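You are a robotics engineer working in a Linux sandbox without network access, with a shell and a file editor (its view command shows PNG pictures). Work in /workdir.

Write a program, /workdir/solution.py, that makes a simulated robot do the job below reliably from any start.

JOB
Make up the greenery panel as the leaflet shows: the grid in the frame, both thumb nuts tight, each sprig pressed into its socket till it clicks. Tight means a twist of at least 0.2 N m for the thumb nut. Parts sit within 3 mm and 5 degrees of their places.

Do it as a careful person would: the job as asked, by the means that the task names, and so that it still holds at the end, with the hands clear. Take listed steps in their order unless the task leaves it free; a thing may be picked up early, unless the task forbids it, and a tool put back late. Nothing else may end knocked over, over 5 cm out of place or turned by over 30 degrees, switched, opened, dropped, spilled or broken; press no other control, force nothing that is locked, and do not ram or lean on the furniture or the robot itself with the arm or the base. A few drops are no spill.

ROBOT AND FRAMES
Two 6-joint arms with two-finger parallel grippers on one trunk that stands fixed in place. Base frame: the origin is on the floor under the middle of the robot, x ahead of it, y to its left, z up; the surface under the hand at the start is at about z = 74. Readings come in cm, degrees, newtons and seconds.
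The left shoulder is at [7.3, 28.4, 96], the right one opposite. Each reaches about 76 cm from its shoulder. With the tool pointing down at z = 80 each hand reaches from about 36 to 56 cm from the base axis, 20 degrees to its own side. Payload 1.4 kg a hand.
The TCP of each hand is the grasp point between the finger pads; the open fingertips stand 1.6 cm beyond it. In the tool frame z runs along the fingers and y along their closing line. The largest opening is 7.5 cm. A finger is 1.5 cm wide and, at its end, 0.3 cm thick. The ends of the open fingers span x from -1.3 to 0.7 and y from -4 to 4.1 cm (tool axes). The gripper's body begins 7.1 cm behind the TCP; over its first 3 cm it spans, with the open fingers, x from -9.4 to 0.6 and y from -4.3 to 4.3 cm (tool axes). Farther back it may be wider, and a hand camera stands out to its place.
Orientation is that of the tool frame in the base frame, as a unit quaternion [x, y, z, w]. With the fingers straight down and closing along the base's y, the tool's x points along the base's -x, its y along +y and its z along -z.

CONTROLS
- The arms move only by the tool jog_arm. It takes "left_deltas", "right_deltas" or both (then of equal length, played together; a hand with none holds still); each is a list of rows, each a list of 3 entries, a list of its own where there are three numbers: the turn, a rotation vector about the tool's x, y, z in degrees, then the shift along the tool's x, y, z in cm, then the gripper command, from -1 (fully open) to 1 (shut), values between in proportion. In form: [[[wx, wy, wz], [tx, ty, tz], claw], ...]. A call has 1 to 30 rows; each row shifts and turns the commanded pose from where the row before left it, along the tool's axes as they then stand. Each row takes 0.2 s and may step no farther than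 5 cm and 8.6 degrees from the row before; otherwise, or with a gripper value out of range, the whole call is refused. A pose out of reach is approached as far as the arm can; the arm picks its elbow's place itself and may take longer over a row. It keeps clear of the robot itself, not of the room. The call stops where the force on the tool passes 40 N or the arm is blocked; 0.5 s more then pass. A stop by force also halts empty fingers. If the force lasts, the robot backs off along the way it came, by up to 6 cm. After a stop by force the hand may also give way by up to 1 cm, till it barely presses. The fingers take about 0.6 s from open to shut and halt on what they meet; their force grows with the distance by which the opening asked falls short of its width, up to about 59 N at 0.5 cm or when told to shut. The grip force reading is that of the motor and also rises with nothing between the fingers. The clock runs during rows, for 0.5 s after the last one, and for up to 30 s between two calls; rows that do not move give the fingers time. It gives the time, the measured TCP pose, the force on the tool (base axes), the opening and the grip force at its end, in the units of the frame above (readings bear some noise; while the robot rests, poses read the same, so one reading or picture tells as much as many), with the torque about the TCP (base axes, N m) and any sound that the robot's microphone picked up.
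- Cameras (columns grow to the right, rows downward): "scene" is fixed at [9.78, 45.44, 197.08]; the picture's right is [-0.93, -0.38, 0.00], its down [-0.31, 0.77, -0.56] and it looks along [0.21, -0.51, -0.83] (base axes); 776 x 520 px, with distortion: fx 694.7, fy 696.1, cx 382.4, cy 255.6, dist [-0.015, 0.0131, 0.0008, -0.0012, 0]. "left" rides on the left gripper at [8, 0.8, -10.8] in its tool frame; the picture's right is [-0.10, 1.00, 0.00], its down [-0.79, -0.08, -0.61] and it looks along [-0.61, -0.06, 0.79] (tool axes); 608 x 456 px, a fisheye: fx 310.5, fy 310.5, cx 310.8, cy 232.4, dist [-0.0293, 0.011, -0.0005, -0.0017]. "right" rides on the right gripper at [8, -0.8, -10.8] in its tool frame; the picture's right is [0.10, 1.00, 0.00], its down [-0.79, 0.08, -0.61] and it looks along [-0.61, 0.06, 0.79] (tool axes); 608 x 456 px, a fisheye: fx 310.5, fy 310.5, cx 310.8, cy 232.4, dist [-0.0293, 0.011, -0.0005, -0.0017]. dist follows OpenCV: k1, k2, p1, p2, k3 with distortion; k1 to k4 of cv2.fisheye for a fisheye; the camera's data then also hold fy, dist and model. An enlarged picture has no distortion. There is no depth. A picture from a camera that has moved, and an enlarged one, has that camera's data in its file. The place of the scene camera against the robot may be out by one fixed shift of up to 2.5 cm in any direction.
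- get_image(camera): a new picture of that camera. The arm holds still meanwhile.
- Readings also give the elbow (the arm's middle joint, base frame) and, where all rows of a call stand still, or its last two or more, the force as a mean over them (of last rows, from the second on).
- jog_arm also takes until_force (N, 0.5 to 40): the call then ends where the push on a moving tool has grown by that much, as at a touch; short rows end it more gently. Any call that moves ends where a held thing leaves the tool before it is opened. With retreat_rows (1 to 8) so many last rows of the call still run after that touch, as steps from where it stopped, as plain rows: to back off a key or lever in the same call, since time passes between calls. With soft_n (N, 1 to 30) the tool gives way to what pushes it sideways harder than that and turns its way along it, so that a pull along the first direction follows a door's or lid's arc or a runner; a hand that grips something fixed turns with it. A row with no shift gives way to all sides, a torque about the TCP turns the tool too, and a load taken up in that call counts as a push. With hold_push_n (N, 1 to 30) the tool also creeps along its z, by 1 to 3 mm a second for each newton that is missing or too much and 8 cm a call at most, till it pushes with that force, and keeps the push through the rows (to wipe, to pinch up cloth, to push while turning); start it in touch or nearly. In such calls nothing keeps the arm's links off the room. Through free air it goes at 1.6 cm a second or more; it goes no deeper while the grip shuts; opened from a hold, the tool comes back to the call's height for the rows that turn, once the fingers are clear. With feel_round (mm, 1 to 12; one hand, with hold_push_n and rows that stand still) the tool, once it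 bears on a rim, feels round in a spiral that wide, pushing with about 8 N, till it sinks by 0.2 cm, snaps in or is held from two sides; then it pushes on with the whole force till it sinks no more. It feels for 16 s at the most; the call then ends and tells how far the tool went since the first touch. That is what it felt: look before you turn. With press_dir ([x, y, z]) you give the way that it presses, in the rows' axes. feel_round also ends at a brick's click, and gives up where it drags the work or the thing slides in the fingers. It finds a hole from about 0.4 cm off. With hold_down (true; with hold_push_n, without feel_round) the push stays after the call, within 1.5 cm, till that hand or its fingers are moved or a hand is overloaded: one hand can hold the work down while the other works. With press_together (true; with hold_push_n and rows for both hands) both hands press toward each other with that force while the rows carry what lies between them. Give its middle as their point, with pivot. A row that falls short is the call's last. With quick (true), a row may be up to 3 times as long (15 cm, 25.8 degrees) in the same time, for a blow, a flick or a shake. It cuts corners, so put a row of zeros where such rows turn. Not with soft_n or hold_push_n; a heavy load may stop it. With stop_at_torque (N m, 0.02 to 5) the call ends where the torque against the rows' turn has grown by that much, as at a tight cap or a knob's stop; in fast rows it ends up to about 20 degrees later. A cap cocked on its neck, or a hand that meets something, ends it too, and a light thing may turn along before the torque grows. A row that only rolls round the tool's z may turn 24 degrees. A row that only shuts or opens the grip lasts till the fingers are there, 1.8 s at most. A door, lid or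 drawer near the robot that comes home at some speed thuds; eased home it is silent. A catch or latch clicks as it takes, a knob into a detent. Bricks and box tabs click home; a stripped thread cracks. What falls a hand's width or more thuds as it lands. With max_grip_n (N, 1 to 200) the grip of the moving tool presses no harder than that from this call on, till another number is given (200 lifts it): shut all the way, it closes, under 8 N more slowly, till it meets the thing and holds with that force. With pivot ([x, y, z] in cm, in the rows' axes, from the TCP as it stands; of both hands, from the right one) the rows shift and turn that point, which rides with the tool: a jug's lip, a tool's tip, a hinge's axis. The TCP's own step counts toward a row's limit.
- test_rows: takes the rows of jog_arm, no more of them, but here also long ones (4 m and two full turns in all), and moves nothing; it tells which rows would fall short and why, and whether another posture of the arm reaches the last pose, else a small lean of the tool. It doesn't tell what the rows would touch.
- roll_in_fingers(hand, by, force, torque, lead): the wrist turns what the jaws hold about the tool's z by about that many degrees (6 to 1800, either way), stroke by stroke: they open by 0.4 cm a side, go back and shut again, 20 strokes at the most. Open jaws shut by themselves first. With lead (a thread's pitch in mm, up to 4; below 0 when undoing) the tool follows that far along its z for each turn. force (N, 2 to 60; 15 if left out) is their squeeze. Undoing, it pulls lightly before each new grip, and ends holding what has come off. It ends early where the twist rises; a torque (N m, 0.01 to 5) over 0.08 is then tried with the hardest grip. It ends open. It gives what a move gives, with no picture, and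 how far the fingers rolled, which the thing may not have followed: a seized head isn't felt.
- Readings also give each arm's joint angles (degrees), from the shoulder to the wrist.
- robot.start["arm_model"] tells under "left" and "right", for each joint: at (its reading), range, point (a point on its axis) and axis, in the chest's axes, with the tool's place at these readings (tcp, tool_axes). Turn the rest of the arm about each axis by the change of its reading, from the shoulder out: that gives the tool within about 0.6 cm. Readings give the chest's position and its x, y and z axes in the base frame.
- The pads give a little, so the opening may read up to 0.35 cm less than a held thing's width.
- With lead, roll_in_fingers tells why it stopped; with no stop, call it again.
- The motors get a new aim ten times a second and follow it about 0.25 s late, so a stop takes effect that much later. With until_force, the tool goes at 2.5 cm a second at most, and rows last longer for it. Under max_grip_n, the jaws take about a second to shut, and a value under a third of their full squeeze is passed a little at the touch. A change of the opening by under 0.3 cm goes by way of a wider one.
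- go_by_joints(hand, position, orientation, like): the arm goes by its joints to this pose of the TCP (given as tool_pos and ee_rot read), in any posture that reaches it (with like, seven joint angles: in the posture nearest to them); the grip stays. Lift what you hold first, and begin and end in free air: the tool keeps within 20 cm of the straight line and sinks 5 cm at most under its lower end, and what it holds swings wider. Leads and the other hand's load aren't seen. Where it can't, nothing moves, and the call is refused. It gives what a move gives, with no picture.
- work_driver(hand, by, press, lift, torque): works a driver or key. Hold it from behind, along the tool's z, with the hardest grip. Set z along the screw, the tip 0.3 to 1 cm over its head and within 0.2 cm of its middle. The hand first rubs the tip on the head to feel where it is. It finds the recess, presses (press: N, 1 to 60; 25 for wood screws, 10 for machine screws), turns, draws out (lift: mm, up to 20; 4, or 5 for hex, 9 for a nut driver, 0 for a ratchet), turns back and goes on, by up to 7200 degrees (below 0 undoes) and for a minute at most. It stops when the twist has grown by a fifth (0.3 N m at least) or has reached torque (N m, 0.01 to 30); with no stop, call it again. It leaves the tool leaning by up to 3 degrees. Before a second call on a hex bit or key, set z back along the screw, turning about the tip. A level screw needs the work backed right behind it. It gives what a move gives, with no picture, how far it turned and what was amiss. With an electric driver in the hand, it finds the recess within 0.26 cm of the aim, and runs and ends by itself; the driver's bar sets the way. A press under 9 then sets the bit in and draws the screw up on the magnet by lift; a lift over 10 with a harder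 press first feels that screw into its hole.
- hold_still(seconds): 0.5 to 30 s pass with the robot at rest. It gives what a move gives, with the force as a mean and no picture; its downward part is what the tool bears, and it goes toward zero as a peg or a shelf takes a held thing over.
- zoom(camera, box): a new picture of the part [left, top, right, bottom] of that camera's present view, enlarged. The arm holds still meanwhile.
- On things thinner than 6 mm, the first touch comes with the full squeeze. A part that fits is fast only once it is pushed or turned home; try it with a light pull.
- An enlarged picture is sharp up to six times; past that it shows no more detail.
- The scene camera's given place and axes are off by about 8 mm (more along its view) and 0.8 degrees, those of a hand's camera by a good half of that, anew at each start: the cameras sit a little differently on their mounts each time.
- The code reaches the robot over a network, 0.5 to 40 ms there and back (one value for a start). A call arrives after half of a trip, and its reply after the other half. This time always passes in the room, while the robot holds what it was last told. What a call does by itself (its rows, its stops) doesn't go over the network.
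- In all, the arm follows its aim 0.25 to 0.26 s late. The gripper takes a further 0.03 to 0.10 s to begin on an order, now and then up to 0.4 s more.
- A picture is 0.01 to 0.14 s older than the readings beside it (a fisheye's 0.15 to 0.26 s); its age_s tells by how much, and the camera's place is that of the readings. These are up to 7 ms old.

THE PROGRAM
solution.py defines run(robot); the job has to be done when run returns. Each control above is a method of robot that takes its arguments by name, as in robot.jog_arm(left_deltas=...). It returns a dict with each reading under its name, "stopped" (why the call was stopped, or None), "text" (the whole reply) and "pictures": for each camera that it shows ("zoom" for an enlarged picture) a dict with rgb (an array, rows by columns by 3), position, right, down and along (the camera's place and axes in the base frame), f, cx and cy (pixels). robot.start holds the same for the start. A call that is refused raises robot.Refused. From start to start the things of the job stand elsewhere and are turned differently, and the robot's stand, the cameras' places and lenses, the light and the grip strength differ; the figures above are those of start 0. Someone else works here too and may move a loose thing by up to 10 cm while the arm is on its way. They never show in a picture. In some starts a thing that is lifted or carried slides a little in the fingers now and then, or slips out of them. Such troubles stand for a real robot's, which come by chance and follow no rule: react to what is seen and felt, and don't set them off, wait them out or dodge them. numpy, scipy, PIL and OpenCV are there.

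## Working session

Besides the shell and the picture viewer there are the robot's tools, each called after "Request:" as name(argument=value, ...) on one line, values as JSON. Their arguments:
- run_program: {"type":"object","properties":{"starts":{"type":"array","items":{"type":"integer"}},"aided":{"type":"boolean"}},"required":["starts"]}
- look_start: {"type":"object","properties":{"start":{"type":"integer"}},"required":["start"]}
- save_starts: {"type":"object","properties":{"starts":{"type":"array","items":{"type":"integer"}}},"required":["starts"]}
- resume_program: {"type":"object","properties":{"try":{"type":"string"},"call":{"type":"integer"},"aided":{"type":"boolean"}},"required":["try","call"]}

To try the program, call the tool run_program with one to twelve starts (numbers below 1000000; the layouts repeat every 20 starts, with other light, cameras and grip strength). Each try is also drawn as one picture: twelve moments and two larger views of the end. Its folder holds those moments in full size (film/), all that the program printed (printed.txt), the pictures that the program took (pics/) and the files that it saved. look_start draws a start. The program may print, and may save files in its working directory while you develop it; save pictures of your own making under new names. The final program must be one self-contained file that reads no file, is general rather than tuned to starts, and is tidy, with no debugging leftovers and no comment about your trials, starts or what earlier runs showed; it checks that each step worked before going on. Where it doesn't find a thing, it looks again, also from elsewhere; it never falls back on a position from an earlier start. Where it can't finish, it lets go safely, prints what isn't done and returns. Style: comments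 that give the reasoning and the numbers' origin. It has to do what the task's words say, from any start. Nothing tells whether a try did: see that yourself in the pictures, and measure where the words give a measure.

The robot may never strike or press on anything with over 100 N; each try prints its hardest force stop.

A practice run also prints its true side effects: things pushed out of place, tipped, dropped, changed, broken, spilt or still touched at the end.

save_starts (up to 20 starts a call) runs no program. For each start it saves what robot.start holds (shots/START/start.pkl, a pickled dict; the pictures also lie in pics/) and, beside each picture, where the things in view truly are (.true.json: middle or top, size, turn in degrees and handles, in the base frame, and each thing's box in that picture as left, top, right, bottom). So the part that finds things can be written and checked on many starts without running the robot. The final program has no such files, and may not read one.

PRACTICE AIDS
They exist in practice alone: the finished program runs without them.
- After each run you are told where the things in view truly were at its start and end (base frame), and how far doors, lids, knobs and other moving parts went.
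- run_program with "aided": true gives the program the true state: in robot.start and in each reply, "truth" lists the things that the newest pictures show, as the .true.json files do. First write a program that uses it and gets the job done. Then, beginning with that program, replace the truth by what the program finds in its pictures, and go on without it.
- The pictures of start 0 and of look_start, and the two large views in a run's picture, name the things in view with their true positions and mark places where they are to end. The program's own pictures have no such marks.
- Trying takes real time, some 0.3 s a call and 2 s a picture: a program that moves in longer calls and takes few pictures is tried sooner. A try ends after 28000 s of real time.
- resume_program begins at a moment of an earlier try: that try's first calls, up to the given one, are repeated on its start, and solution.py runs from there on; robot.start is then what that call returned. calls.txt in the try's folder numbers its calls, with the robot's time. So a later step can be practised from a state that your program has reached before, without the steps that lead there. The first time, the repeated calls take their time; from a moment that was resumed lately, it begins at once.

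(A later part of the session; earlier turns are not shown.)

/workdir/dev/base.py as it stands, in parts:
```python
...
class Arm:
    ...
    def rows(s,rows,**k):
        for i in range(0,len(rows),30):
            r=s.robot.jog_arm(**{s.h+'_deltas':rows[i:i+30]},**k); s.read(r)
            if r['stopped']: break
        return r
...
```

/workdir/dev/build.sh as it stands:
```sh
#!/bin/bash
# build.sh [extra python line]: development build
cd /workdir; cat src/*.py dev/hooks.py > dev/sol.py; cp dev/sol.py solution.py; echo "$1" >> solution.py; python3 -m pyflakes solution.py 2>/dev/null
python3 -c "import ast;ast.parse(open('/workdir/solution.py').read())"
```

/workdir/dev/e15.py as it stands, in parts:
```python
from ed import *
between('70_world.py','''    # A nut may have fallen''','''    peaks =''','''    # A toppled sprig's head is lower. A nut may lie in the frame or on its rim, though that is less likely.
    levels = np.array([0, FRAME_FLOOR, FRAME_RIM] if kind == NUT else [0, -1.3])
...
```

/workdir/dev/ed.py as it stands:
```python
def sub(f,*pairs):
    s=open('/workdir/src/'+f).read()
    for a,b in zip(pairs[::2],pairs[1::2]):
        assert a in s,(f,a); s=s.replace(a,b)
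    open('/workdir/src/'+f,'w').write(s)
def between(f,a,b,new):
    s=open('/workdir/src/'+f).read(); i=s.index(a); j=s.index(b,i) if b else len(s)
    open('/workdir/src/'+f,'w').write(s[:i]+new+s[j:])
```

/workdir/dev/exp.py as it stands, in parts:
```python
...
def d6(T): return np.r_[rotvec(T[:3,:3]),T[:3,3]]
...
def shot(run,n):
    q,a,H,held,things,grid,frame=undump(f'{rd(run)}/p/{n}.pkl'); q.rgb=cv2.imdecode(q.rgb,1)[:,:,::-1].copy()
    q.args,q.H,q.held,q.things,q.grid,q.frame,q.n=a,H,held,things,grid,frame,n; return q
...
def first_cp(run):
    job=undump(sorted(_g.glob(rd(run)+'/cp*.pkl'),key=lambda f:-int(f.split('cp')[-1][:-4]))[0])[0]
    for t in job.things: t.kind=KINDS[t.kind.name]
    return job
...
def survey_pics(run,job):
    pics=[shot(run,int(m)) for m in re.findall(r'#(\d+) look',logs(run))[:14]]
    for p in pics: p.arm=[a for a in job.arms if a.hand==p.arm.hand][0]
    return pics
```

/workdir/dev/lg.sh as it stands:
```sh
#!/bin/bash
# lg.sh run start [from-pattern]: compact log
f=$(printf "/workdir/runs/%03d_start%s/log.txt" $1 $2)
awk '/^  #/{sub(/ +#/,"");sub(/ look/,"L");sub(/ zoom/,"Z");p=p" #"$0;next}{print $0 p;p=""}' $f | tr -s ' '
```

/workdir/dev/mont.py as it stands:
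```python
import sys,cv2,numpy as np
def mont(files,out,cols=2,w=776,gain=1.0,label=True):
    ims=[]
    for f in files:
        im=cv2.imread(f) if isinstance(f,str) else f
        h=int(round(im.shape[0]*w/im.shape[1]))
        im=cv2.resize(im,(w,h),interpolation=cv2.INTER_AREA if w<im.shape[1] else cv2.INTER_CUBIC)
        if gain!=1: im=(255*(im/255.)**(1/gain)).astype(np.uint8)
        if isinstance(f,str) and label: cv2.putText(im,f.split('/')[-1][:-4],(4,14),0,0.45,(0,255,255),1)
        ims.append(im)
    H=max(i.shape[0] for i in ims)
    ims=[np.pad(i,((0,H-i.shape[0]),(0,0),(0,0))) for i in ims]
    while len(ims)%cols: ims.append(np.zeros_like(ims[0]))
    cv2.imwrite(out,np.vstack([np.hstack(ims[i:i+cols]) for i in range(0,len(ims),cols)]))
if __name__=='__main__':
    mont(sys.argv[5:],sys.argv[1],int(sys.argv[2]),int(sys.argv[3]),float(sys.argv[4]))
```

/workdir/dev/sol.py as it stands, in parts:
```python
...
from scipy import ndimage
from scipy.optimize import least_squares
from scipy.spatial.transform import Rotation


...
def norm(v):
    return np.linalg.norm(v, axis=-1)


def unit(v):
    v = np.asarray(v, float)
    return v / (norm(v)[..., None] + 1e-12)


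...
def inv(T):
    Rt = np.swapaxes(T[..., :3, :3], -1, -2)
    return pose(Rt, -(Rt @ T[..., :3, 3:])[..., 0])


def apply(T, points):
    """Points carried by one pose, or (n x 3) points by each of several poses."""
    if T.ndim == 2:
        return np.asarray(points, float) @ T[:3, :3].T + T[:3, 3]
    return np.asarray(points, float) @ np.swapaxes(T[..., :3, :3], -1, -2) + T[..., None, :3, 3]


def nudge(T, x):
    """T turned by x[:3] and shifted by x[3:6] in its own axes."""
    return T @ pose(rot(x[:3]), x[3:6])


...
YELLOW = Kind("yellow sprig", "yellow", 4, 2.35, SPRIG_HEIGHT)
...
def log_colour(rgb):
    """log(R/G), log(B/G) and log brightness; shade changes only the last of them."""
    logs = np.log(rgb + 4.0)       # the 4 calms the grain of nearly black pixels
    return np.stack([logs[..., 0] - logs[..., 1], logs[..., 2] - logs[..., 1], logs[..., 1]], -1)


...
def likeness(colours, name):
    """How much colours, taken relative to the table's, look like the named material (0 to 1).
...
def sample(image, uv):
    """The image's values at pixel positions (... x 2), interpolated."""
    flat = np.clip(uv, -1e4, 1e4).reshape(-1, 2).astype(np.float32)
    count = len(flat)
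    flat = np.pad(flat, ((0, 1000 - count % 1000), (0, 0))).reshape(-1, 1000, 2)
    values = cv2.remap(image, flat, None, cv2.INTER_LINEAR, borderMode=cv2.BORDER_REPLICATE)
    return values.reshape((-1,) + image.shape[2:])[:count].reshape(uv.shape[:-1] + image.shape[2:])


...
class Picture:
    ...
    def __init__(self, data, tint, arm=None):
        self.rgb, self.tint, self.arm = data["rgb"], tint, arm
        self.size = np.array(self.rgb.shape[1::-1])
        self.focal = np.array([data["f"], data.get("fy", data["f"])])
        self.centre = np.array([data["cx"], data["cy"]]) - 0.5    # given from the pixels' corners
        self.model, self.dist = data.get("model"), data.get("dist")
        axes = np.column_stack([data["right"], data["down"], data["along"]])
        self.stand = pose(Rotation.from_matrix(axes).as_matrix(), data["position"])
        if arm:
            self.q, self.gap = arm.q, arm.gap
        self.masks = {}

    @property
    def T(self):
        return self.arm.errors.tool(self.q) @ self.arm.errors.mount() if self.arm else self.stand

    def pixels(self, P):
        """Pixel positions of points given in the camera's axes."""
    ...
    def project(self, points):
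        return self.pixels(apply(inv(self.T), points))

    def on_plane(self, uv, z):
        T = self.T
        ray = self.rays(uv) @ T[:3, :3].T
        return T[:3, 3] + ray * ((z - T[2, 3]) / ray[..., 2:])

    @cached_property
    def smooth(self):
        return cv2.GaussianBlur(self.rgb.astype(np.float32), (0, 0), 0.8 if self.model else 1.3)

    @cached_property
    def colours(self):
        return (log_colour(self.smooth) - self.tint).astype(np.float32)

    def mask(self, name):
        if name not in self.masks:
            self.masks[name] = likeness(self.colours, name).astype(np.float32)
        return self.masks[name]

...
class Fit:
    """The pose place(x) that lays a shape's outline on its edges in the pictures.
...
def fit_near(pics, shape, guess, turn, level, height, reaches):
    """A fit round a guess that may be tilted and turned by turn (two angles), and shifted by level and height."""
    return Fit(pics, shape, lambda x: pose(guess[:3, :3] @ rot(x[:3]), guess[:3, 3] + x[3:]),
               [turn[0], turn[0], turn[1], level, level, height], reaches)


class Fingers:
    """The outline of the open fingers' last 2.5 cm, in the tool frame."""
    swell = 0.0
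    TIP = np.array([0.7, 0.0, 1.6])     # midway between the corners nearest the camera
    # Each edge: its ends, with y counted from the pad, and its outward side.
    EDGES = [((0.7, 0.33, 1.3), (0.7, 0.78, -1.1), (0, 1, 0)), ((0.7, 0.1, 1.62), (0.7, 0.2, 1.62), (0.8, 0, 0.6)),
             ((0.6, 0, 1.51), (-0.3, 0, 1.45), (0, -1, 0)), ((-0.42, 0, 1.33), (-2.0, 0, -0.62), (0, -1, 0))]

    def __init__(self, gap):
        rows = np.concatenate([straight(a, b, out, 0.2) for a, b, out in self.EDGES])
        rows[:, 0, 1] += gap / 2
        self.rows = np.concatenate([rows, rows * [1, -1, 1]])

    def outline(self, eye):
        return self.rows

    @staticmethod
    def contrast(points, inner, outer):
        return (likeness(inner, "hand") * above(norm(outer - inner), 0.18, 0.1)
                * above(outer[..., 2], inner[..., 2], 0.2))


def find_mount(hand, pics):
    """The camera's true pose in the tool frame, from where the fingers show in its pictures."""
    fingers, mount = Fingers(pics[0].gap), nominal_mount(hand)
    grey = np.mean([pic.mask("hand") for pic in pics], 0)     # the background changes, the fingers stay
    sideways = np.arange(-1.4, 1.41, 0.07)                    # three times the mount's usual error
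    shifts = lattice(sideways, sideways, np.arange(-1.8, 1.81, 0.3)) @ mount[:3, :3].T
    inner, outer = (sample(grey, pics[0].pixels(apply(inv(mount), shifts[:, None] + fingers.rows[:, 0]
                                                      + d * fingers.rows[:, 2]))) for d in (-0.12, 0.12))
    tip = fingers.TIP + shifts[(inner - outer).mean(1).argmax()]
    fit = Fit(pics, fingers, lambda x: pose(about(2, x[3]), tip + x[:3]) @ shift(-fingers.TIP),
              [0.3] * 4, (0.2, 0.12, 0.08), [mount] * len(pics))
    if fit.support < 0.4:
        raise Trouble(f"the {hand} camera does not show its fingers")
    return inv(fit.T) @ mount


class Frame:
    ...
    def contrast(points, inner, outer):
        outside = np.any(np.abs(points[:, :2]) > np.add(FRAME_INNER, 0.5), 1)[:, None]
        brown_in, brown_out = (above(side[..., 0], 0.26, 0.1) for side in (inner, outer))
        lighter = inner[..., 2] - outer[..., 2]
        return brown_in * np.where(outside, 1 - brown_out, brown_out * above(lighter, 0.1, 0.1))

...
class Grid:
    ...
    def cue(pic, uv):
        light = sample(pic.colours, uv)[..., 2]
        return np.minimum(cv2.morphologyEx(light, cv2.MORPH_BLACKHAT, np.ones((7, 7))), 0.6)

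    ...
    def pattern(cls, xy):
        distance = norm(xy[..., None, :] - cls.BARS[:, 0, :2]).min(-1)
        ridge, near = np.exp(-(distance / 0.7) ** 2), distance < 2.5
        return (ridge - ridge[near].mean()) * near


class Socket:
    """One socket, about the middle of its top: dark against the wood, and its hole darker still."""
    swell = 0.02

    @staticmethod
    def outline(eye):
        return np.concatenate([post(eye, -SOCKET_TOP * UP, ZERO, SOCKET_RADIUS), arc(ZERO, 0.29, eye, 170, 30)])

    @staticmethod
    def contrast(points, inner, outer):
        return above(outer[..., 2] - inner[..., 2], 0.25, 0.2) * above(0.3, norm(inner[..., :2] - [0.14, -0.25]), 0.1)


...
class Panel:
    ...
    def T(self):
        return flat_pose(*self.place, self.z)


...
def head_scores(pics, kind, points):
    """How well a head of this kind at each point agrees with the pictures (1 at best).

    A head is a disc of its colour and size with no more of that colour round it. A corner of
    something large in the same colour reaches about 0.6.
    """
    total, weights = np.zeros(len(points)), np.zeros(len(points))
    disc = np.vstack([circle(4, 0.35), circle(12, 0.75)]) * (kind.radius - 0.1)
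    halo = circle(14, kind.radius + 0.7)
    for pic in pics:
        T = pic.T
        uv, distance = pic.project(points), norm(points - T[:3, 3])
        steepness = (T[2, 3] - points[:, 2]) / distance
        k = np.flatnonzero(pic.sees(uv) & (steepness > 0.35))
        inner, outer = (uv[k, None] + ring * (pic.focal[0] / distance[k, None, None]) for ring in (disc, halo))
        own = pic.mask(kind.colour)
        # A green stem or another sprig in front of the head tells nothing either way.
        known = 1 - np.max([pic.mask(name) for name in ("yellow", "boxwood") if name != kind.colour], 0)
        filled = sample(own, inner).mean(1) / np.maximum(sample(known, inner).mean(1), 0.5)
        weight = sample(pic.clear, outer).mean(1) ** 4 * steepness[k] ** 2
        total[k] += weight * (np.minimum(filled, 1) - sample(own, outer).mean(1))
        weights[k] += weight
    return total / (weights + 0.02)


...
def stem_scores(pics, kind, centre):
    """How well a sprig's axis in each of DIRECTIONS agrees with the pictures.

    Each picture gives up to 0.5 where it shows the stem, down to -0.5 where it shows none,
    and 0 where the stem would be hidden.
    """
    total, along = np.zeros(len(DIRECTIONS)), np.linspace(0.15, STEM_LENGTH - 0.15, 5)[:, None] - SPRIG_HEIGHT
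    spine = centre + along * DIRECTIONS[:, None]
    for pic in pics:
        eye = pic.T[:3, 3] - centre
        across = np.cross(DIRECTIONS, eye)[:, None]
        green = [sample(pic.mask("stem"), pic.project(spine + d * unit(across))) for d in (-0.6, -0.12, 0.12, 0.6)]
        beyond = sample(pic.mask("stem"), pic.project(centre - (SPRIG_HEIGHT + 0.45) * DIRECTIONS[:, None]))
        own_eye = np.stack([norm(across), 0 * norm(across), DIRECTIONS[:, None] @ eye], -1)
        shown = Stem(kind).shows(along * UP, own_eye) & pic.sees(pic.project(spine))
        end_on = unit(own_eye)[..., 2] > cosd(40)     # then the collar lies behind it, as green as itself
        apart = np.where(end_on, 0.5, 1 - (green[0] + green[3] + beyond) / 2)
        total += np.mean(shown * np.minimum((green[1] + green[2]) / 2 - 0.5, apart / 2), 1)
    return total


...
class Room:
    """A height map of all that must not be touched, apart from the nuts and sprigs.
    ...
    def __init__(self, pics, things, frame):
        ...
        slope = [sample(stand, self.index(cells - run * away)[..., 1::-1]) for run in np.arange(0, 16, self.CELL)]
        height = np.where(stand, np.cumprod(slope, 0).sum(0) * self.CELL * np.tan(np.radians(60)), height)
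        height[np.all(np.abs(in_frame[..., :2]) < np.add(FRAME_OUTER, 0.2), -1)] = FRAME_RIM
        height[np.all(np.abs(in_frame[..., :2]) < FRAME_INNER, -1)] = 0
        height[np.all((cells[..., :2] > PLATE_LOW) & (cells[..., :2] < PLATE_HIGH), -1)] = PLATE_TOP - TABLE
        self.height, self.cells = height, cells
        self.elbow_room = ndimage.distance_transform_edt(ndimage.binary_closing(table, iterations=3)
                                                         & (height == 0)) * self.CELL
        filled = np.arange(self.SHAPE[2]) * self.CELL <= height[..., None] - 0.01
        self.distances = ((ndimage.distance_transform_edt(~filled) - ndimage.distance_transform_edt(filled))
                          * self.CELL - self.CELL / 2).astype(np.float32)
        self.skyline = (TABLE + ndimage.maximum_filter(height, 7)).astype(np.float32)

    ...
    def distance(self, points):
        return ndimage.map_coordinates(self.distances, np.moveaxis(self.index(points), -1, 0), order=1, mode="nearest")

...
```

View /workdir/view/a.png

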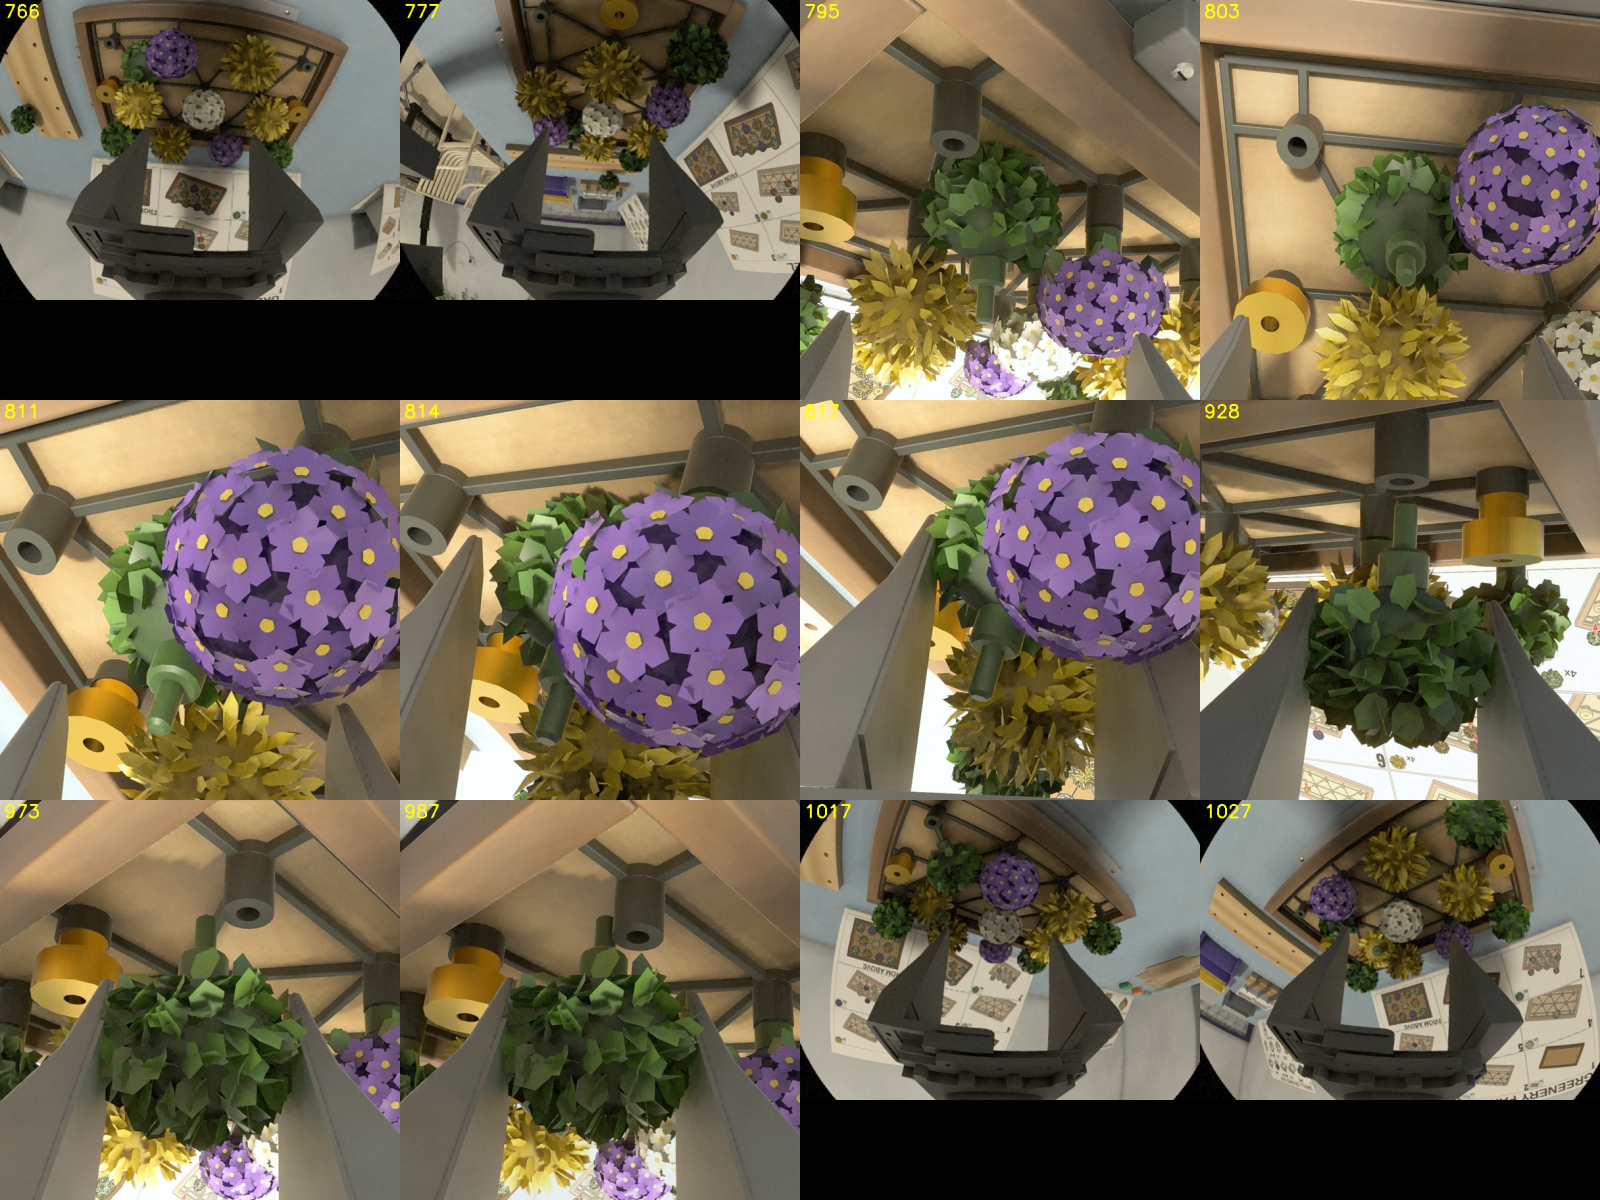

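```bash
cd /workdir && dev/lg.sh 40 80 | sed -n '/== purple sprig 2/,/== boxwood sprig 1/p' | cut -c1-200 | grep -v -E '^(stem|take|study)'; awk '$1>=752 && $1<=795' runs/040_start80/trace.txt | cut -c1-190; grep -h "heard" runs/*/log.txt | sed -E 's/.*heard: //' | sort | uniq -c
```

```text
== purple sprig 2 20.1 1073.8
located purple sprig [ 41.34 -44.66 76.72] [-0.47 0.03 0.88] 0.75
plan 4.55 right [0.33 0.26 0.91]
gap 4.28 [-0.28 -0.08 0.19]
 inhand 49 0.58 [ 0. 0. 0. 0.04 -0. 0.01] #639Z
 inhand 0 0.0 [0. 0. 0. 0. 0. 0.]
 OTHER 6 0.21 113.56
 inhand 67 0.79 [0. 0. 0. 0.12 0. 0.01] #642Z
 inhand 0 0.0 [0. 0. 0. 0. 0. 0.]
 OTHER 0 0.0 16.26
 socket 63 0.64 [ 0.03 -0.08 0. ]
 sunk [ 0.01 0.05 -0.92] [-0.8, 0.3, 0.2]
 press [-0.06 -0.05 -0.58] [ 0.35 -0.24 -0.32] 20 [-0.6, 0.7, 15.7] False 8
 inhand 64 0.76 [ 0. 0. 0. 0.01 0. -0.07] #665Z
 inhand 0 0.0 [0. 0. 0. 0. 0. 0.]
 OTHER 0 0.0 15.92
 socket 62 0.63 [ 0.01 -0.09 0. ]
 sunk [ 0.07 0.02 -0.96] [-0.7, 0.3, 0.5]
 press [-0.01 -0.19 -0.58] [ 0.13 -0.5 -0.37] 20 [0.8, 0.6, 11.2] False 7
TROUBLE the purple sprig does not click
lay 10.58 [35.53 3.08 76.33] [-0.64 0.54 0.54]
== purple sprig 2 20.1 1177.8
MOVED [35.58 3.08 77.13] [31.58 4.58 76.55] #708L #709Z #712L #713Z
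speed [-0.01 0. 0. ] [31.53 4.53 76.17] #717L #719L
plan 0.0 right [ 0.47 -0. 0.88]
located purple sprig [31.64 4.47 76.28] [-0.98 0.21 0.01] 0.83
plan 7.99 right [ 0.49 -0.71 0.51]
gap 4.11 [-0.25 0.13 0.22]
 inhand 58 0.84 [ 0. 0. 0. 0.05 0. -0.03] #745Z
 inhand 39 0.91 [-3.82 -0.45 1. -0.1 0.07 -0.04]
 inhand 55 0.79 [0. 0. 0. 0.11 0. 0.02] #748Z
 inhand 30 0.7 [-0.02 -0.15 -0.66 -0.08 0.02 -0.04]
 socket 73 0.78 [0.1 0.05 0.01]
 sunk [ 0. 0.01 -0.87] [1.0, 0.2, 1.2]
 press [-0.04 0.03 -0.12] [-0.45 -0.3 0.48] 40 [-5.7, -10.7, 21.9] False 12
 RIGHTED False
 press [ 0. -0. 0.07] [-0.61 -0.31 -0.24] 40 [-1.5, -4.1, 4.0] True 1
 NOTE 776 heard: pop
checkpoint 4 call 777
== boxwood sprig 1 20.1 1297.5
752 1269.6 r 1 [ 0.09  0.1  -0.09] [ 0.07 -0.11  0.09] -> [33.22, -30.94, 80.56] [0.6, -1.1, -0.5] [-0.02, -0.01, -0.03] 4.11 False False
753 1270.5 r 1 [ 0.11  0.08 -0.03] [ 0.11 -0.12  0.05] -> [33.22, -30.94, 80.44] [0.5, 0.1, 1.0] [-0.03, -0.04, -0.02] 4.11 False False
754 1271.7 r 1 [ 0.11  0.08 -0.03] [ 0.11 -0.12  0.05] -> [33.16, -30.97, 80.34] [0.4, 1.1, 1.2] [-0.01, 0.03, 0.0] 4.11 False False
755 1272.6 r 1 [ 0.15  0.1  -0.11] [ 0.08 -0.12  0.08] -> [33.19, -30.93, 80.18] [-0.9, 0.1, -0.2] [0.06, 0.01, 0.02] 4.11 False False
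756 1273.5 r 1 [ 0.16 -0.01  0.15] [ 0.09 -0.13  0.05] -> [33.2, -30.99, 79.97] [1.0, -1.4, -0.4] [0.03, 0.01, 0.05] 4.11 False False
757 1274.4 r 1 [ 0.01 -0.03  0.18] [ 0.1  -0.1   0.08] -> [33.15, -30.99, 79.82] [0.6, 0.4, 1.3] [0.02, 0.0, -0.01] 4.11 False False
758 1275.3 r 1 [-0.09  0.09  0.1 ] [ 0.08 -0.11  0.09] -> [33.14, -30.98, 79.64] [1.3, -0.2, 1.2] [0.02, -0.01, -0.01] 4.11 False False
759 1276.2 r 1 [-0.09  0.09  0.1 ] [ 0.07 -0.11  0.09] -> [33.15, -30.99, 79.56] [1.0, 0.2, 1.2] [0.1, 0.0, -0.04] 4.11 False False
760 1277.2 r 1 [-0.07  0.06  0.13] [ 0.07 -0.11  0.09] -> [33.21, -30.96, 79.43] [-0.4, -0.7, 5.0] [-0.03, -0.02, 0.02] 4.11 False False
761 1278.1 r 1 [ 0.22  0.11 -0.16] [ 0.1  -0.12  0.06] -> [33.22, -30.94, 79.4] [-2.1, -1.5, 5.4] [-0.12, -0.01, -0.03] 4.11 False False
762 1279.0 r 1 [ 0.28  0.05 -0.2 ] [ 0.1  -0.12  0.05] -> [33.23, -30.96, 79.39] [-1.0, -4.9, 8.0] [-0.16, 0.01, 0.0] 4.11 False False
763 1279.9 r 1 [ 0.25  0.27 -0.33] [ 0.1  -0.14  0.03] -> [33.22, -30.95, 79.36] [-3.4, -4.1, 8.9] [-0.15, 0.0, 0.0] 4.11 False False
764 1280.8 r 1 [ 0.35  0.21 -0.22] [ 0.11 -0.13  0.03] -> [33.19, -30.96, 79.32] [-0.3, -6.8, 10.2] [-0.19, -0.04, -0.01] 4.11 False False
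765 1281.7 r 1 [ 0.32  0.38 -0.06] [ 0.08 -0.17  0.01] -> [33.2, -30.97, 79.3] [-2.7, -3.2, 9.7] [-0.15, -0.04, -0.03] 4.11 False False
766 1282.6 r 1 [ 0.35  0.09 -0.27] [ 0.09 -0.12  0.06] -> [33.19, -30.97, 79.25] [-3.4, -6.6, 14.2] [-0.25, -0.06, 0.0] 4.11 False False
767 1283.5 r 1 [ 0.36  0.03 -0.3 ] [ 0.09 -0.16  0.01] -> [33.17, -30.98, 79.21] [-3.6, -8.2, 17.8] [-0.32, -0.04, -0.01] 4.11 False False
768 1284.4 r 1 [ 0.35  0.15 -0.24] [ 0.08 -0.18 -0.  ] -> [33.16, -30.99, 79.21] [-2.8, -8.7, 15.0] [-0.22, -0.1, -0.01] 4.11 False False
769 1285.4 r 1 [ 0.35  0.32 -0.25] [ 0.06 -0.19  0.  ] -> [33.15, -31.0, 79.19] [-4.2, -6.9, 18.5] [-0.29, -0.09, -0.06] 4.1 False False
770 1286.3 r 1 [ 0.46  0.37 -0.17] [ 0.08 -0.16  0.03] -> [33.16, -31.0, 79.18] [-4.9, -7.0, 18.5] [-0.25, -0.08, -0.05] 4.1 False False
771 1287.3 r 1 [ 0.41  0.32 -0.26] [ 0.1  -0.15  0.02] -> [33.13, -30.97, 79.13] [-5.7, -10.7, 21.9] [-0.32, -0.12, 0.01] 4.1 False False
772 1289.8 r 9 [-3.2  -2.14  2.09] [-0.8   1.4  -0.19] -> [33.24, -30.94, 79.34] [-3.4, -2.7, 6.8] [-0.08, -0.04, -0.01] 4.11 False False
773 1292.0 r 1 [0. 0. 0.] [0. 0. 0.] -> [33.27, -30.98, 79.46] [0.4, -0.9, 0.3] [0.03, -0.03, -0.02] 4.71 False False
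774 1293.3 r 2 [0. 0. 0.] [0. 0. 0.] -> [33.29, -30.97, 79.46] [-0.8, 0.0, 0.6] [0.02, -0.03, 0.0] 4.05 False False
775 1294.2 r 1 [ 0.46  0.28 -0.06] [ 0.07 -0.09  0.12] -> [33.31, -30.92, 79.31] [-1.5, -4.1, 4.0] [0.55, -0.22, 0.02] 4.05 False True
776 1296.0 r 1 [0. 0. 0.] [0. 0. 0.] -> [33.41, -30.93, 79.4] [0.3, -0.7, -0.4] [0.02, 0.0, 0.01] 5.15 False False
777 1297.5 r 4 [-0.02 -0.13 -0.02] [-3.06  0.14 -3.36] -> [34.48, -33.49, 82.22] [0.8, 1.1, -1.8] [-0.02, -0.05, -0.03] 5.15 False False
778 1299.6 r 1 [0. 0. 0.] [0. 0. 0.] -> [34.45, -33.53, 82.28] [0.6, 0.2, -0.5] [0.03, -0.01, 0.01] 7.45 False False
779 1303.8 r 17 [ 34.57   7.18 -22.93] [ 13.39 -15.42 -23.86] -> [17.96, -60.73, 85.49] [0.3, -0.6, -0.2] [-0.02, -0.04, -0.01] 7.45 False False
780 1304.7 r 1 [0. 0. 0.] [0. 0. 0.] -> [17.96, -60.73, 85.5] [0.7, 0.5, -0.3] [0.01, 0.03, -0.03] 7.45 False False
783 1311.8 r 30 [ 18.89   0.52 180.3 ] [-0.81  8.54 -0.14] -> [18.52, -61.14, 85.7] [-0.3, -0.3, 0.0] [0.01, -0.01, 0.01] 7.45 False False
784 1312.8 r 1 [-0. -0.  0.] [ 0. -0. -0.] -> [18.52, -61.14, 85.7] [-0.3, -0.1, -0.6] [0.0, 0.01, 0.01] 7.45 False False
785 1313.6 r 1 [0. 0. 0.] [0. 0. 0.] -> [18.52, -61.14, 85.7] [0.6, 0.6, -0.6] [0.0, -0.05, 0.01] 7.45 False False
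788 1315.8 r 1 [0. 0. 0.] [0. 0. 0.] -> [18.51, -61.13, 85.69] [0.5, -0.5, -1.1] [-0.02, -0.03, 0.03] 5.58 False False
789 1318.5 r 10 [ -1.48 -28.43  -9.24] [ 2.59 -0.22  2.61] -> [20.24, -60.06, 82.81] [0.7, -0.5, 1.5] [0.05, -0.03, 0.0] 5.58 False False
790 1319.4 r 1 [0. 0. 0.] [0. 0. 0.] -> [20.23, -60.05, 82.81] [0.2, 0.3, 0.5] [0.03, 0.01, 0.0] 5.58 False False
792 1321.8 r 7 [ 0.26 -0.34 -0.26] [2.05 0.13 4.18] -> [20.06, -60.06, 78.12] [-0.2, 0.4, 0.9] [0.01, 0.02, 0.0] 5.58 False False
794 1323.9 r 2 [0. 0. 0.] [0. 0. 0.] -> [20.0, -60.11, 78.04] [-0.9, -0.5, 1.4] [-0.03, 0.0, -0.02] 4.17 False False
795 1325.6 r 5 [0. 0. 0.] [-1.41 -0.01 -2.65] -> [20.08, -60.16, 80.82] [0.2, 0.0, -1.7] [0.0, -0.02, -0.02] 4.17 False False
      2 pop
    278 snap
      1 snap', 'stopped in row 2 (right hand): it sank and bears again, or is held from two sides; the commanded pose is now the measured one'] [ 0.07  0.19 -1.23] [-1.2, 0.9, -0.1]
      1 snap', 'stopped in row 2 (right hand): it sank and bears again, or is held from two sides; the commanded pose is now the measured one'] [ 0.17  0.09 -1.12] [0.2, 0.3, 2.5]
      1 snap', 'stopped in row 2 (right hand): it sank and bears again, or is held from two sides; the commanded pose is now the measured one'] [-0.04 -0.01 -1.13] [-0.3, 0.4, 1.0]
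      1 snap', 'stopped in row 2 (right hand): it sank and bears again, or is held from two sides; the commanded pose is now the measured one'] [-0.18  0.34 -0.72] [1.3, -0.2, 4.3]
      1 snap', 'stopped in row 2 (right hand): it sank and bears again, or is held from two sides; the commanded pose is now the measured one'] [-0.25  0.29 -1.13] [1.2, -1.5, 1.1]
      1 snap', 'stopped in row 2 (right hand): it sank and bears again, or is held from two sides; the commanded pose is now the measured one'] [-0.28  0.06 -1.17] [2.2, 1.2, 1.1]
      1 snap', 'stopped in row 2 (right hand): it sank and bears again, or is held from two sides; the commanded pose is now the measured one'] [-0.33  0.05 -1.22] [2.7, 0.1, 3.3]
      3 thud
      3 thud, thud
```

```bash
cd /workdir/dev && echo "class Refused(Exception): pass" >> util.py && python3 mem.py; df -h /workdir | tail -1
```

```text
import         rss 91 peakrss 91 now 0 peak 0 cpu 0.0
job            rss 114 peakrss 114 now 22 peak 22 cpu 0.0
pics           rss 128 peakrss 128 now 33 peak 34 cpu 0.0
mount          rss 278 peakrss 374 now 152 peak 269 cpu 1.4
grid           rss 298 peakrss 374 now 152 peak 235 cpu 4.5
frame          rss 323 peakrss 374 now 181 peak 213 cpu 3.7
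solve          rss 326 peakrss 374 now 181 peak 182 cpu 0.8
heads          rss 440 peakrss 440 now 241 peak 304 cpu 6.0
room           rss 441 peakrss 687 now 262 peak 516 cpu 2.0
dist diff [0.   0.02 0.48 2.  ]
del            rss 438 peakrss 687 now 46 peak 267 cpu 0.0
plan_grid      rss 438 peakrss 687 now 46 peak 64 cpu 0.5
plan           rss 438 peakrss 687 now 46 peak 64 cpu 0.3
/dev/vda        252G   12G   70G  15% /
```

```bash
cd /workdir/dev && cat ed.py && cat > e20.py <<'E'
from ed import *
sub('10_core','from scipy.optimize import least_squares\n','from scipy.optimize import least_squares\nfrom scipy.spatial import KDTree\n')
sub('40_pic','''            self.q, self.gap = arm.q, arm.gap
        self.masks = {}
''','''            self.q, self.gap = arm.q, arm.gap
''')
between('40_pic','''    @cached_property
    def colours(self):''','''    @cached_property
    def clear(self):''','''    def mask(self, name):
        return likeness(log_colour(self.smooth) - self.tint, name).astype(np.float32)

''')
sub('50_fit','''    inner, outer = (sample(grey, pics[0].pixels(apply(inv(mount), shifts[:, None] + fingers.rows[:, 0]
                                                      + d * fingers.rows[:, 2]))) for d in (-0.12, 0.12))
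    tip = fingers.TIP + shifts[(inner - outer).mean(1).argmax()]
''','''    contrast = sum(-d * sample(grey, pics[0].pixels(apply(inv(mount), shifts + point + d * outward)))
                   for point, _, outward in fingers.rows for d in (-0.12, 0.12))
    tip = fingers.TIP + shifts[contrast.argmax()]
''','light = sample(pic.colours, uv)[..., 2]','light = log_colour(sample(pic.smooth, uv))[..., 2]',
'distance = norm(xy[..., None, :] - cls.BARS[:, 0, :2]).min(-1)','distance = KDTree(cls.BARS[:, 0, :2]).query(xy)[0]')
sub('70_world','''        filled = np.arange(self.SHAPE[2]) * self.CELL <= height[..., None] - 0.01
        self.distances = ((ndimage.distance_transform_edt(~filled) - ndimage.distance_transform_edt(filled))
                          * self.CELL - self.CELL / 2).astype(np.float32)
''','''        filled = np.arange(self.SHAPE[2])[:, None, None] * self.CELL <= height - 0.01
        self.distances = (self.cells_to(filled) - self.cells_to(~filled) - 0.5) * self.CELL
''','''    @staticmethod
    def bare(pic, things):''','''    @staticmethod
    def cells_to(layers):
        """Each cell's distance from the nearest marked one; layer by layer it takes little memory."""
        level = np.array([np.minimum(cv2.distanceTransform(np.uint8(~layer), cv2.DIST_L2, 0), 999) ** 2
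                          for layer in layers])
        z = np.arange(len(layers), dtype=np.float32)[:, None, None]
        return np.dstack([np.sqrt((level + (z - k) ** 2).min(0)) for k in z])

    @staticmethod
    def bare(pic, things):''',
'''        eye = pic.T[:3, 3] - centre
        across''','''        eye, mask = pic.T[:3, 3] - centre, pic.mask("stem")
        across''','[sample(pic.mask("stem"), pic.project(spine','[sample(mask, pic.project(spine','beyond = sample(pic.mask("stem"),','beyond = sample(mask,')
E
cat > t20.py <<'E'
from exp import *
run=(40,93); J=first_cp(run); r=J.room
filled = np.arange(60)[:, None, None] * .5 <= r.height - 0.01
d=(Room.cells_to(filled) - Room.cells_to(~filled) - 0.5) * .5
print(d.dtype,d.shape,np.abs(d-r.distances).max())
pics=survey_pics(run,J)
for a in J.arms: print(d6(inv(a.errors.mount_at_tips)@find_mount(a.hand,[p for p in pics if p.arm is a])))
print(pics[0].tint.dtype)
E
python3 e20.py && ./build.sh && python3 mem.py && python3 t20.py
```

```text
def sub(f,*pairs):
    s=open('/workdir/src/'+f).read()
    for a,b in zip(pairs[::2],pairs[1::2]):
        assert a in s,(f,a); s=s.replace(a,b)
    open('/workdir/src/'+f,'w').write(s)
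def between(f,a,b,new):
    s=open('/workdir/src/'+f).read(); i=s.index(a); j=s.index(b,i) if b else len(s)
    open('/workdir/src/'+f,'w').write(s[:i]+new+s[j:])Traceback (most recent call last):
  File "/workdir/dev/e20.py", line 2, in <module>
    sub('10_core','from scipy.optimize import least_squares\n','from scipy.optimize import least_squares\nfrom scipy.spatial import KDTree\n')
    ~~~^^^^^^^^^^^^^^^^^^^^^^^^^^^^^^^^^^^^^^^^^^^^^^^^^^^^^^^^^^^^^^^^^^^^^^^^^^^^^^^^^^^^^^^^^^^^^^^^^^^^^^^^^^^^^^^^^^^^^^^^^^^^^^^^^^^^^^^
  File "/workdir/dev/ed.py", line 2, in sub
    s=open('/workdir/src/'+f).read()
      ~~~~^^^^^^^^^^^^^^^^^^^
FileNotFoundError: [Errno 2] No such file or directory: '/workdir/src/10_core'
```

```bash
cd /workdir/dev && sed -i "s#'/workdir/src/'+f#'/workdir/src/'+f.removesuffix('.py')+'.py'#g" ed.py && python3 e20.py && ./build.sh && python3 mem.py && python3 t20.py
```

```text
import         rss 91 peakrss 91 now 0 peak 0 cpu 0.0
job            rss 114 peakrss 114 now 22 peak 22 cpu 0.0
pics           rss 128 peakrss 128 now 33 peak 34 cpu 0.1
mount          rss 203 peakrss 203 now 93 peak 101 cpu 1.3
grid           rss 199 peakrss 234 now 93 peak 126 cpu 3.9
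frame          rss 199 peakrss 234 now 93 peak 126 cpu 3.7
solve          rss 201 peakrss 234 now 93 peak 93 cpu 0.8
heads          rss 225 peakrss 321 now 93 peak 189 cpu 7.0
room           rss 277 peakrss 321 now 113 peak 192 cpu 1.7
dist diff [0.   0.02 0.48 2.  ]
del            rss 275 peakrss 321 now 46 peak 119 cpu 0.0
plan_grid      rss 275 peakrss 321 now 46 peak 64 cpu 0.4
plan           rss 275 peakrss 321 now 46 peak 64 cpu 0.3
float32 (220, 350, 60) 3.8146973e-06
[-0.    0.01 -0.01 -0.   -0.    0.01]
[ 0.  0. -0. -0.  0. -0.]
float32
```

```bash
cd /workdir/dev && cat > e21.py <<'E'
from ed import *
sub('40_pic','np.clip(uv, -1e4, 1e4).reshape(-1, 2).astype(np.float32)','np.clip(uv, -1e4, 1e4, dtype=np.float32).reshape(-1, 2)')
sub('70_world','''        inner, outer = (uv[k, None] + ring * (pic.focal[0] / distance[k, None, None]) for ring in (disc, halo))
''','''        scale = pic.focal[0] / distance[k, None, None]
        inner, outer = (np.float32(uv[k, None] + ring * scale) for ring in (disc, halo))
''')
sub('50_fit','''class Socket:''','''class PlantedGrid(Grid):
    """The grid as far as it shows between the sprigs' heads, which are given in its own frame."""

    def __init__(self, heads):
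        self.heads = heads

    def outline(self, eye):
        rows = super().outline(eye)
        for head in self.heads:
            rows = rows[norm(np.cross(head - eye, unit(rows[:, 0] - eye))) > YELLOW.radius + 0.3]
        return rows


class Socket:''')
E
python3 e21.py; ./build.sh; python3 mem.py | sed -n '8,9p'
cat > t21.py <<'E'
from exp import *
for run,ns in [((40,91),[766,769,773,777,928,940,973,987,1017,1020,1024,1027,1088]),((40,92),[759,762,765,768,830,833,837,840,861])]:
  for n in ns:
    p=shot(run,n); G=p.grid.T
    S=PlantedGrid([apply(inv(G),t.centre) for t in p.things if t.kind.name!='thumb nut'])
    o=[]
    for sh,re_ in ((S,(0.8,.5,.3,.2)),(S,(1.5, 1.0, 0.6, 0.35, 0.2))):
        f=Fit([p], sh, lambda x: nudge(G, x), [3, 3, 3, 2, 2, 2], re_); o+=[f.count,round(f.support,2),f.x]
    f=fit_near([p],S,G,(0.15,2),0.7,0.06,(1.5,1,.6,.3,.2,.12)); o+=[f.count,round(f.support,2),f.x[2:5]]
    print(n,bool(p.model),*o)
E
python3 t21.py; grep -h " socket" ../runs/03[4-9]*/log.txt ../runs/040*/log.txt | awk '{print int($3*10)/10}' | sort | uniq -c;  grep -h "^ grid" ../runs/03[4-9]*/log.txt ../runs/040*/log.txt | awk '{print int($3*10)/10}' | sort | uniq -c
```

```text
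heads          rss 205 peakrss 291 now 93 peak 165 cpu 6.7
room           rss 279 peakrss 300 now 113 peak 192 cpu 1.7
766 True 159 0.68 [-0.04 -0.04 -0.05 -0.03 -0.11 -0.03] 159 0.68 [-0.06 -0.05 -0.06 -0.03 -0.11 -0.03] 155 0.66 [-0.04 -0.11  0.03]
769 True 98 0.63 [-0.01  0.23 -0.05 -0.02 -0.04 -0.05] 97 0.62 [-0.05  0.2  -0.05 -0.02 -0.04 -0.06] 95 0.6 [-0.04 -0.04  0.03]
773 True 110 0.71 [ 0.04 -0.15  0.23 -0.15 -0.08 -0.04] 110 0.71 [ 0.05 -0.16  0.23 -0.16 -0.08 -0.05] 102 0.66 [ 0.22 -0.08  0.15]
777 True 86 0.66 [-0.31 -0.04 -0.12 -0.18 -0.16 -0.01] 86 0.65 [-0.29 -0.02 -0.09 -0.18 -0.15 -0.02] 78 0.6 [ 0.07 -0.13  0.19]
928 False 52 0.23 [-0.53  1.65 -1.35  0.85  1.54 -0.39] 49 0.21 [-1.62  0.98 -1.96  0.74  0.89 -0.06] 44 0.2 [-0.37  1.17 -0.8 ]
940 False 63 0.28 [-3.09 -1.56 -1.9   0.8   1.17 -0.09] 111 0.48 [-2.12 -1.7  -2.32  0.49  0.15  0.59] 58 0.26 [-1.32  1.17 -0.63]
973 False 27 0.18 [-1.19 -1.67 -1.1   0.53 -0.42  0.36] 52 0.35 [-1.51 -1.48 -0.52 -0.56 -0.62  0.56] 25 0.16 [ 0.33 -0.03  1.21]
987 False 35 0.21 [-0.86 -2.72 -0.81 -0.24 -0.14  0.03] 43 0.27 [-2.18 -0.4  -0.   -0.03 -0.81  0.85] 23 0.14 [-0.13  0.13  0.58]
1017 True 80 0.52 [-2.17 -1.58 -0.69  0.31 -0.38  0.77] 75 0.5 [-3.01 -1.54 -0.74  0.75 -0.58  1.02] 45 0.29 [ 0.09  0.18 -0.55]
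1020 True 76 0.66 [-1.96 -1.37 -0.36  0.18 -0.38  0.8 ] 75 0.65 [-1.85 -1.37 -0.31  0.18 -0.37  0.8 ] 23 0.19 [ 0.53 -0.37 -0.43]
1024 True 87 0.74 [-2.09 -1.72 -0.56  0.23 -0.39  0.82] 84 0.72 [-2.1  -1.79 -0.54  0.23 -0.38  0.84] 48 0.4 [-1.11 -0.4   0.1 ]
1027 True 115 0.73 [-2.37 -1.35 -0.8   0.35 -0.39  0.9 ] 114 0.72 [-2.47 -1.49 -0.83  0.35 -0.4   0.92] 41 0.24 [-0.92 -0.17 -0.27]
1088 False 63 0.51 [-1.76 -0.24  1.04  0.12  0.15  0.63] 62 0.51 [-1.82 -0.36  0.94  0.13  0.12  0.63] 26 0.22 [ 1.81  1.42 -0.16]
759 True 128 0.62 [ 0.09  0.08 -0.12 -0.08  0.03 -0.01] 127 0.62 [ 0.07  0.09 -0.11 -0.08  0.03 -0.  ] 125 0.61 [-0.1  -0.04 -0.08]
762 True 120 0.69 [ 0.06  0.15  0.17  0.08  0.02 -0.04] 116 0.67 [ 0.07  0.14  0.18  0.09  0.02 -0.04] 109 0.63 [ 0.15 -0.02  0.08]
765 True 151 0.61 [-0.01 -0.06 -0.05 -0.11 -0.01 -0.02] 150 0.6 [ 0.04 -0.13  0.01 -0.11 -0.02 -0.02] 138 0.56 [-0.05  0.   -0.11]
768 True 123 0.75 [ 0.17 -0.12 -0.18 -0.08 -0.05 -0.01] 123 0.75 [ 0.16 -0.13 -0.17 -0.08 -0.06 -0.01] 116 0.7 [-0.16  0.05 -0.08]
830 True 156 0.62 [ 0.23 -0.02 -0.05 -0.08  0.06 -0.02] 155 0.62 [ 0.22 -0.03 -0.05 -0.08  0.06 -0.02] 147 0.58 [-0.05 -0.07 -0.08]
833 True 123 0.67 [-0.12  0.05 -0.01 -0.1   0.03 -0.03] 120 0.65 [-0.1   0.07 -0.01 -0.1   0.03 -0.03] 116 0.63 [ 0.06 -0.04 -0.1 ]
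837 True 130 0.7 [-0.04  0.02  0.15  0.05 -0.02  0.01] 130 0.7 [-0.06  0.03  0.17  0.06 -0.02  0.01] 128 0.68 [0.14 0.02 0.05]
840 True 148 0.59 [-0.3  -0.15  0.11 -0.07  0.04 -0.  ] 151 0.6 [-0.33 -0.17  0.12 -0.07  0.04 -0.  ] 144 0.57 [ 0.02 -0.03 -0.07]
861 False 14 0.5 [-0.47 -0.1   0.07  0.03  0.23 -0.32] 14 0.52 [-0.46 -0.03  0.04  0.03  0.27 -0.29] 13 0.46 [ 0.33 -0.45 -0.05]
     10 0
      8 0.1
      9 0.2
      9 0.3
     17 0.4
     58 0.5
    179 0.6
    101 0.7
     33 0.8
      7 0.1
      2 0.2
      1 0.3
     16 0.4
     49 0.5
     51 0.6
```

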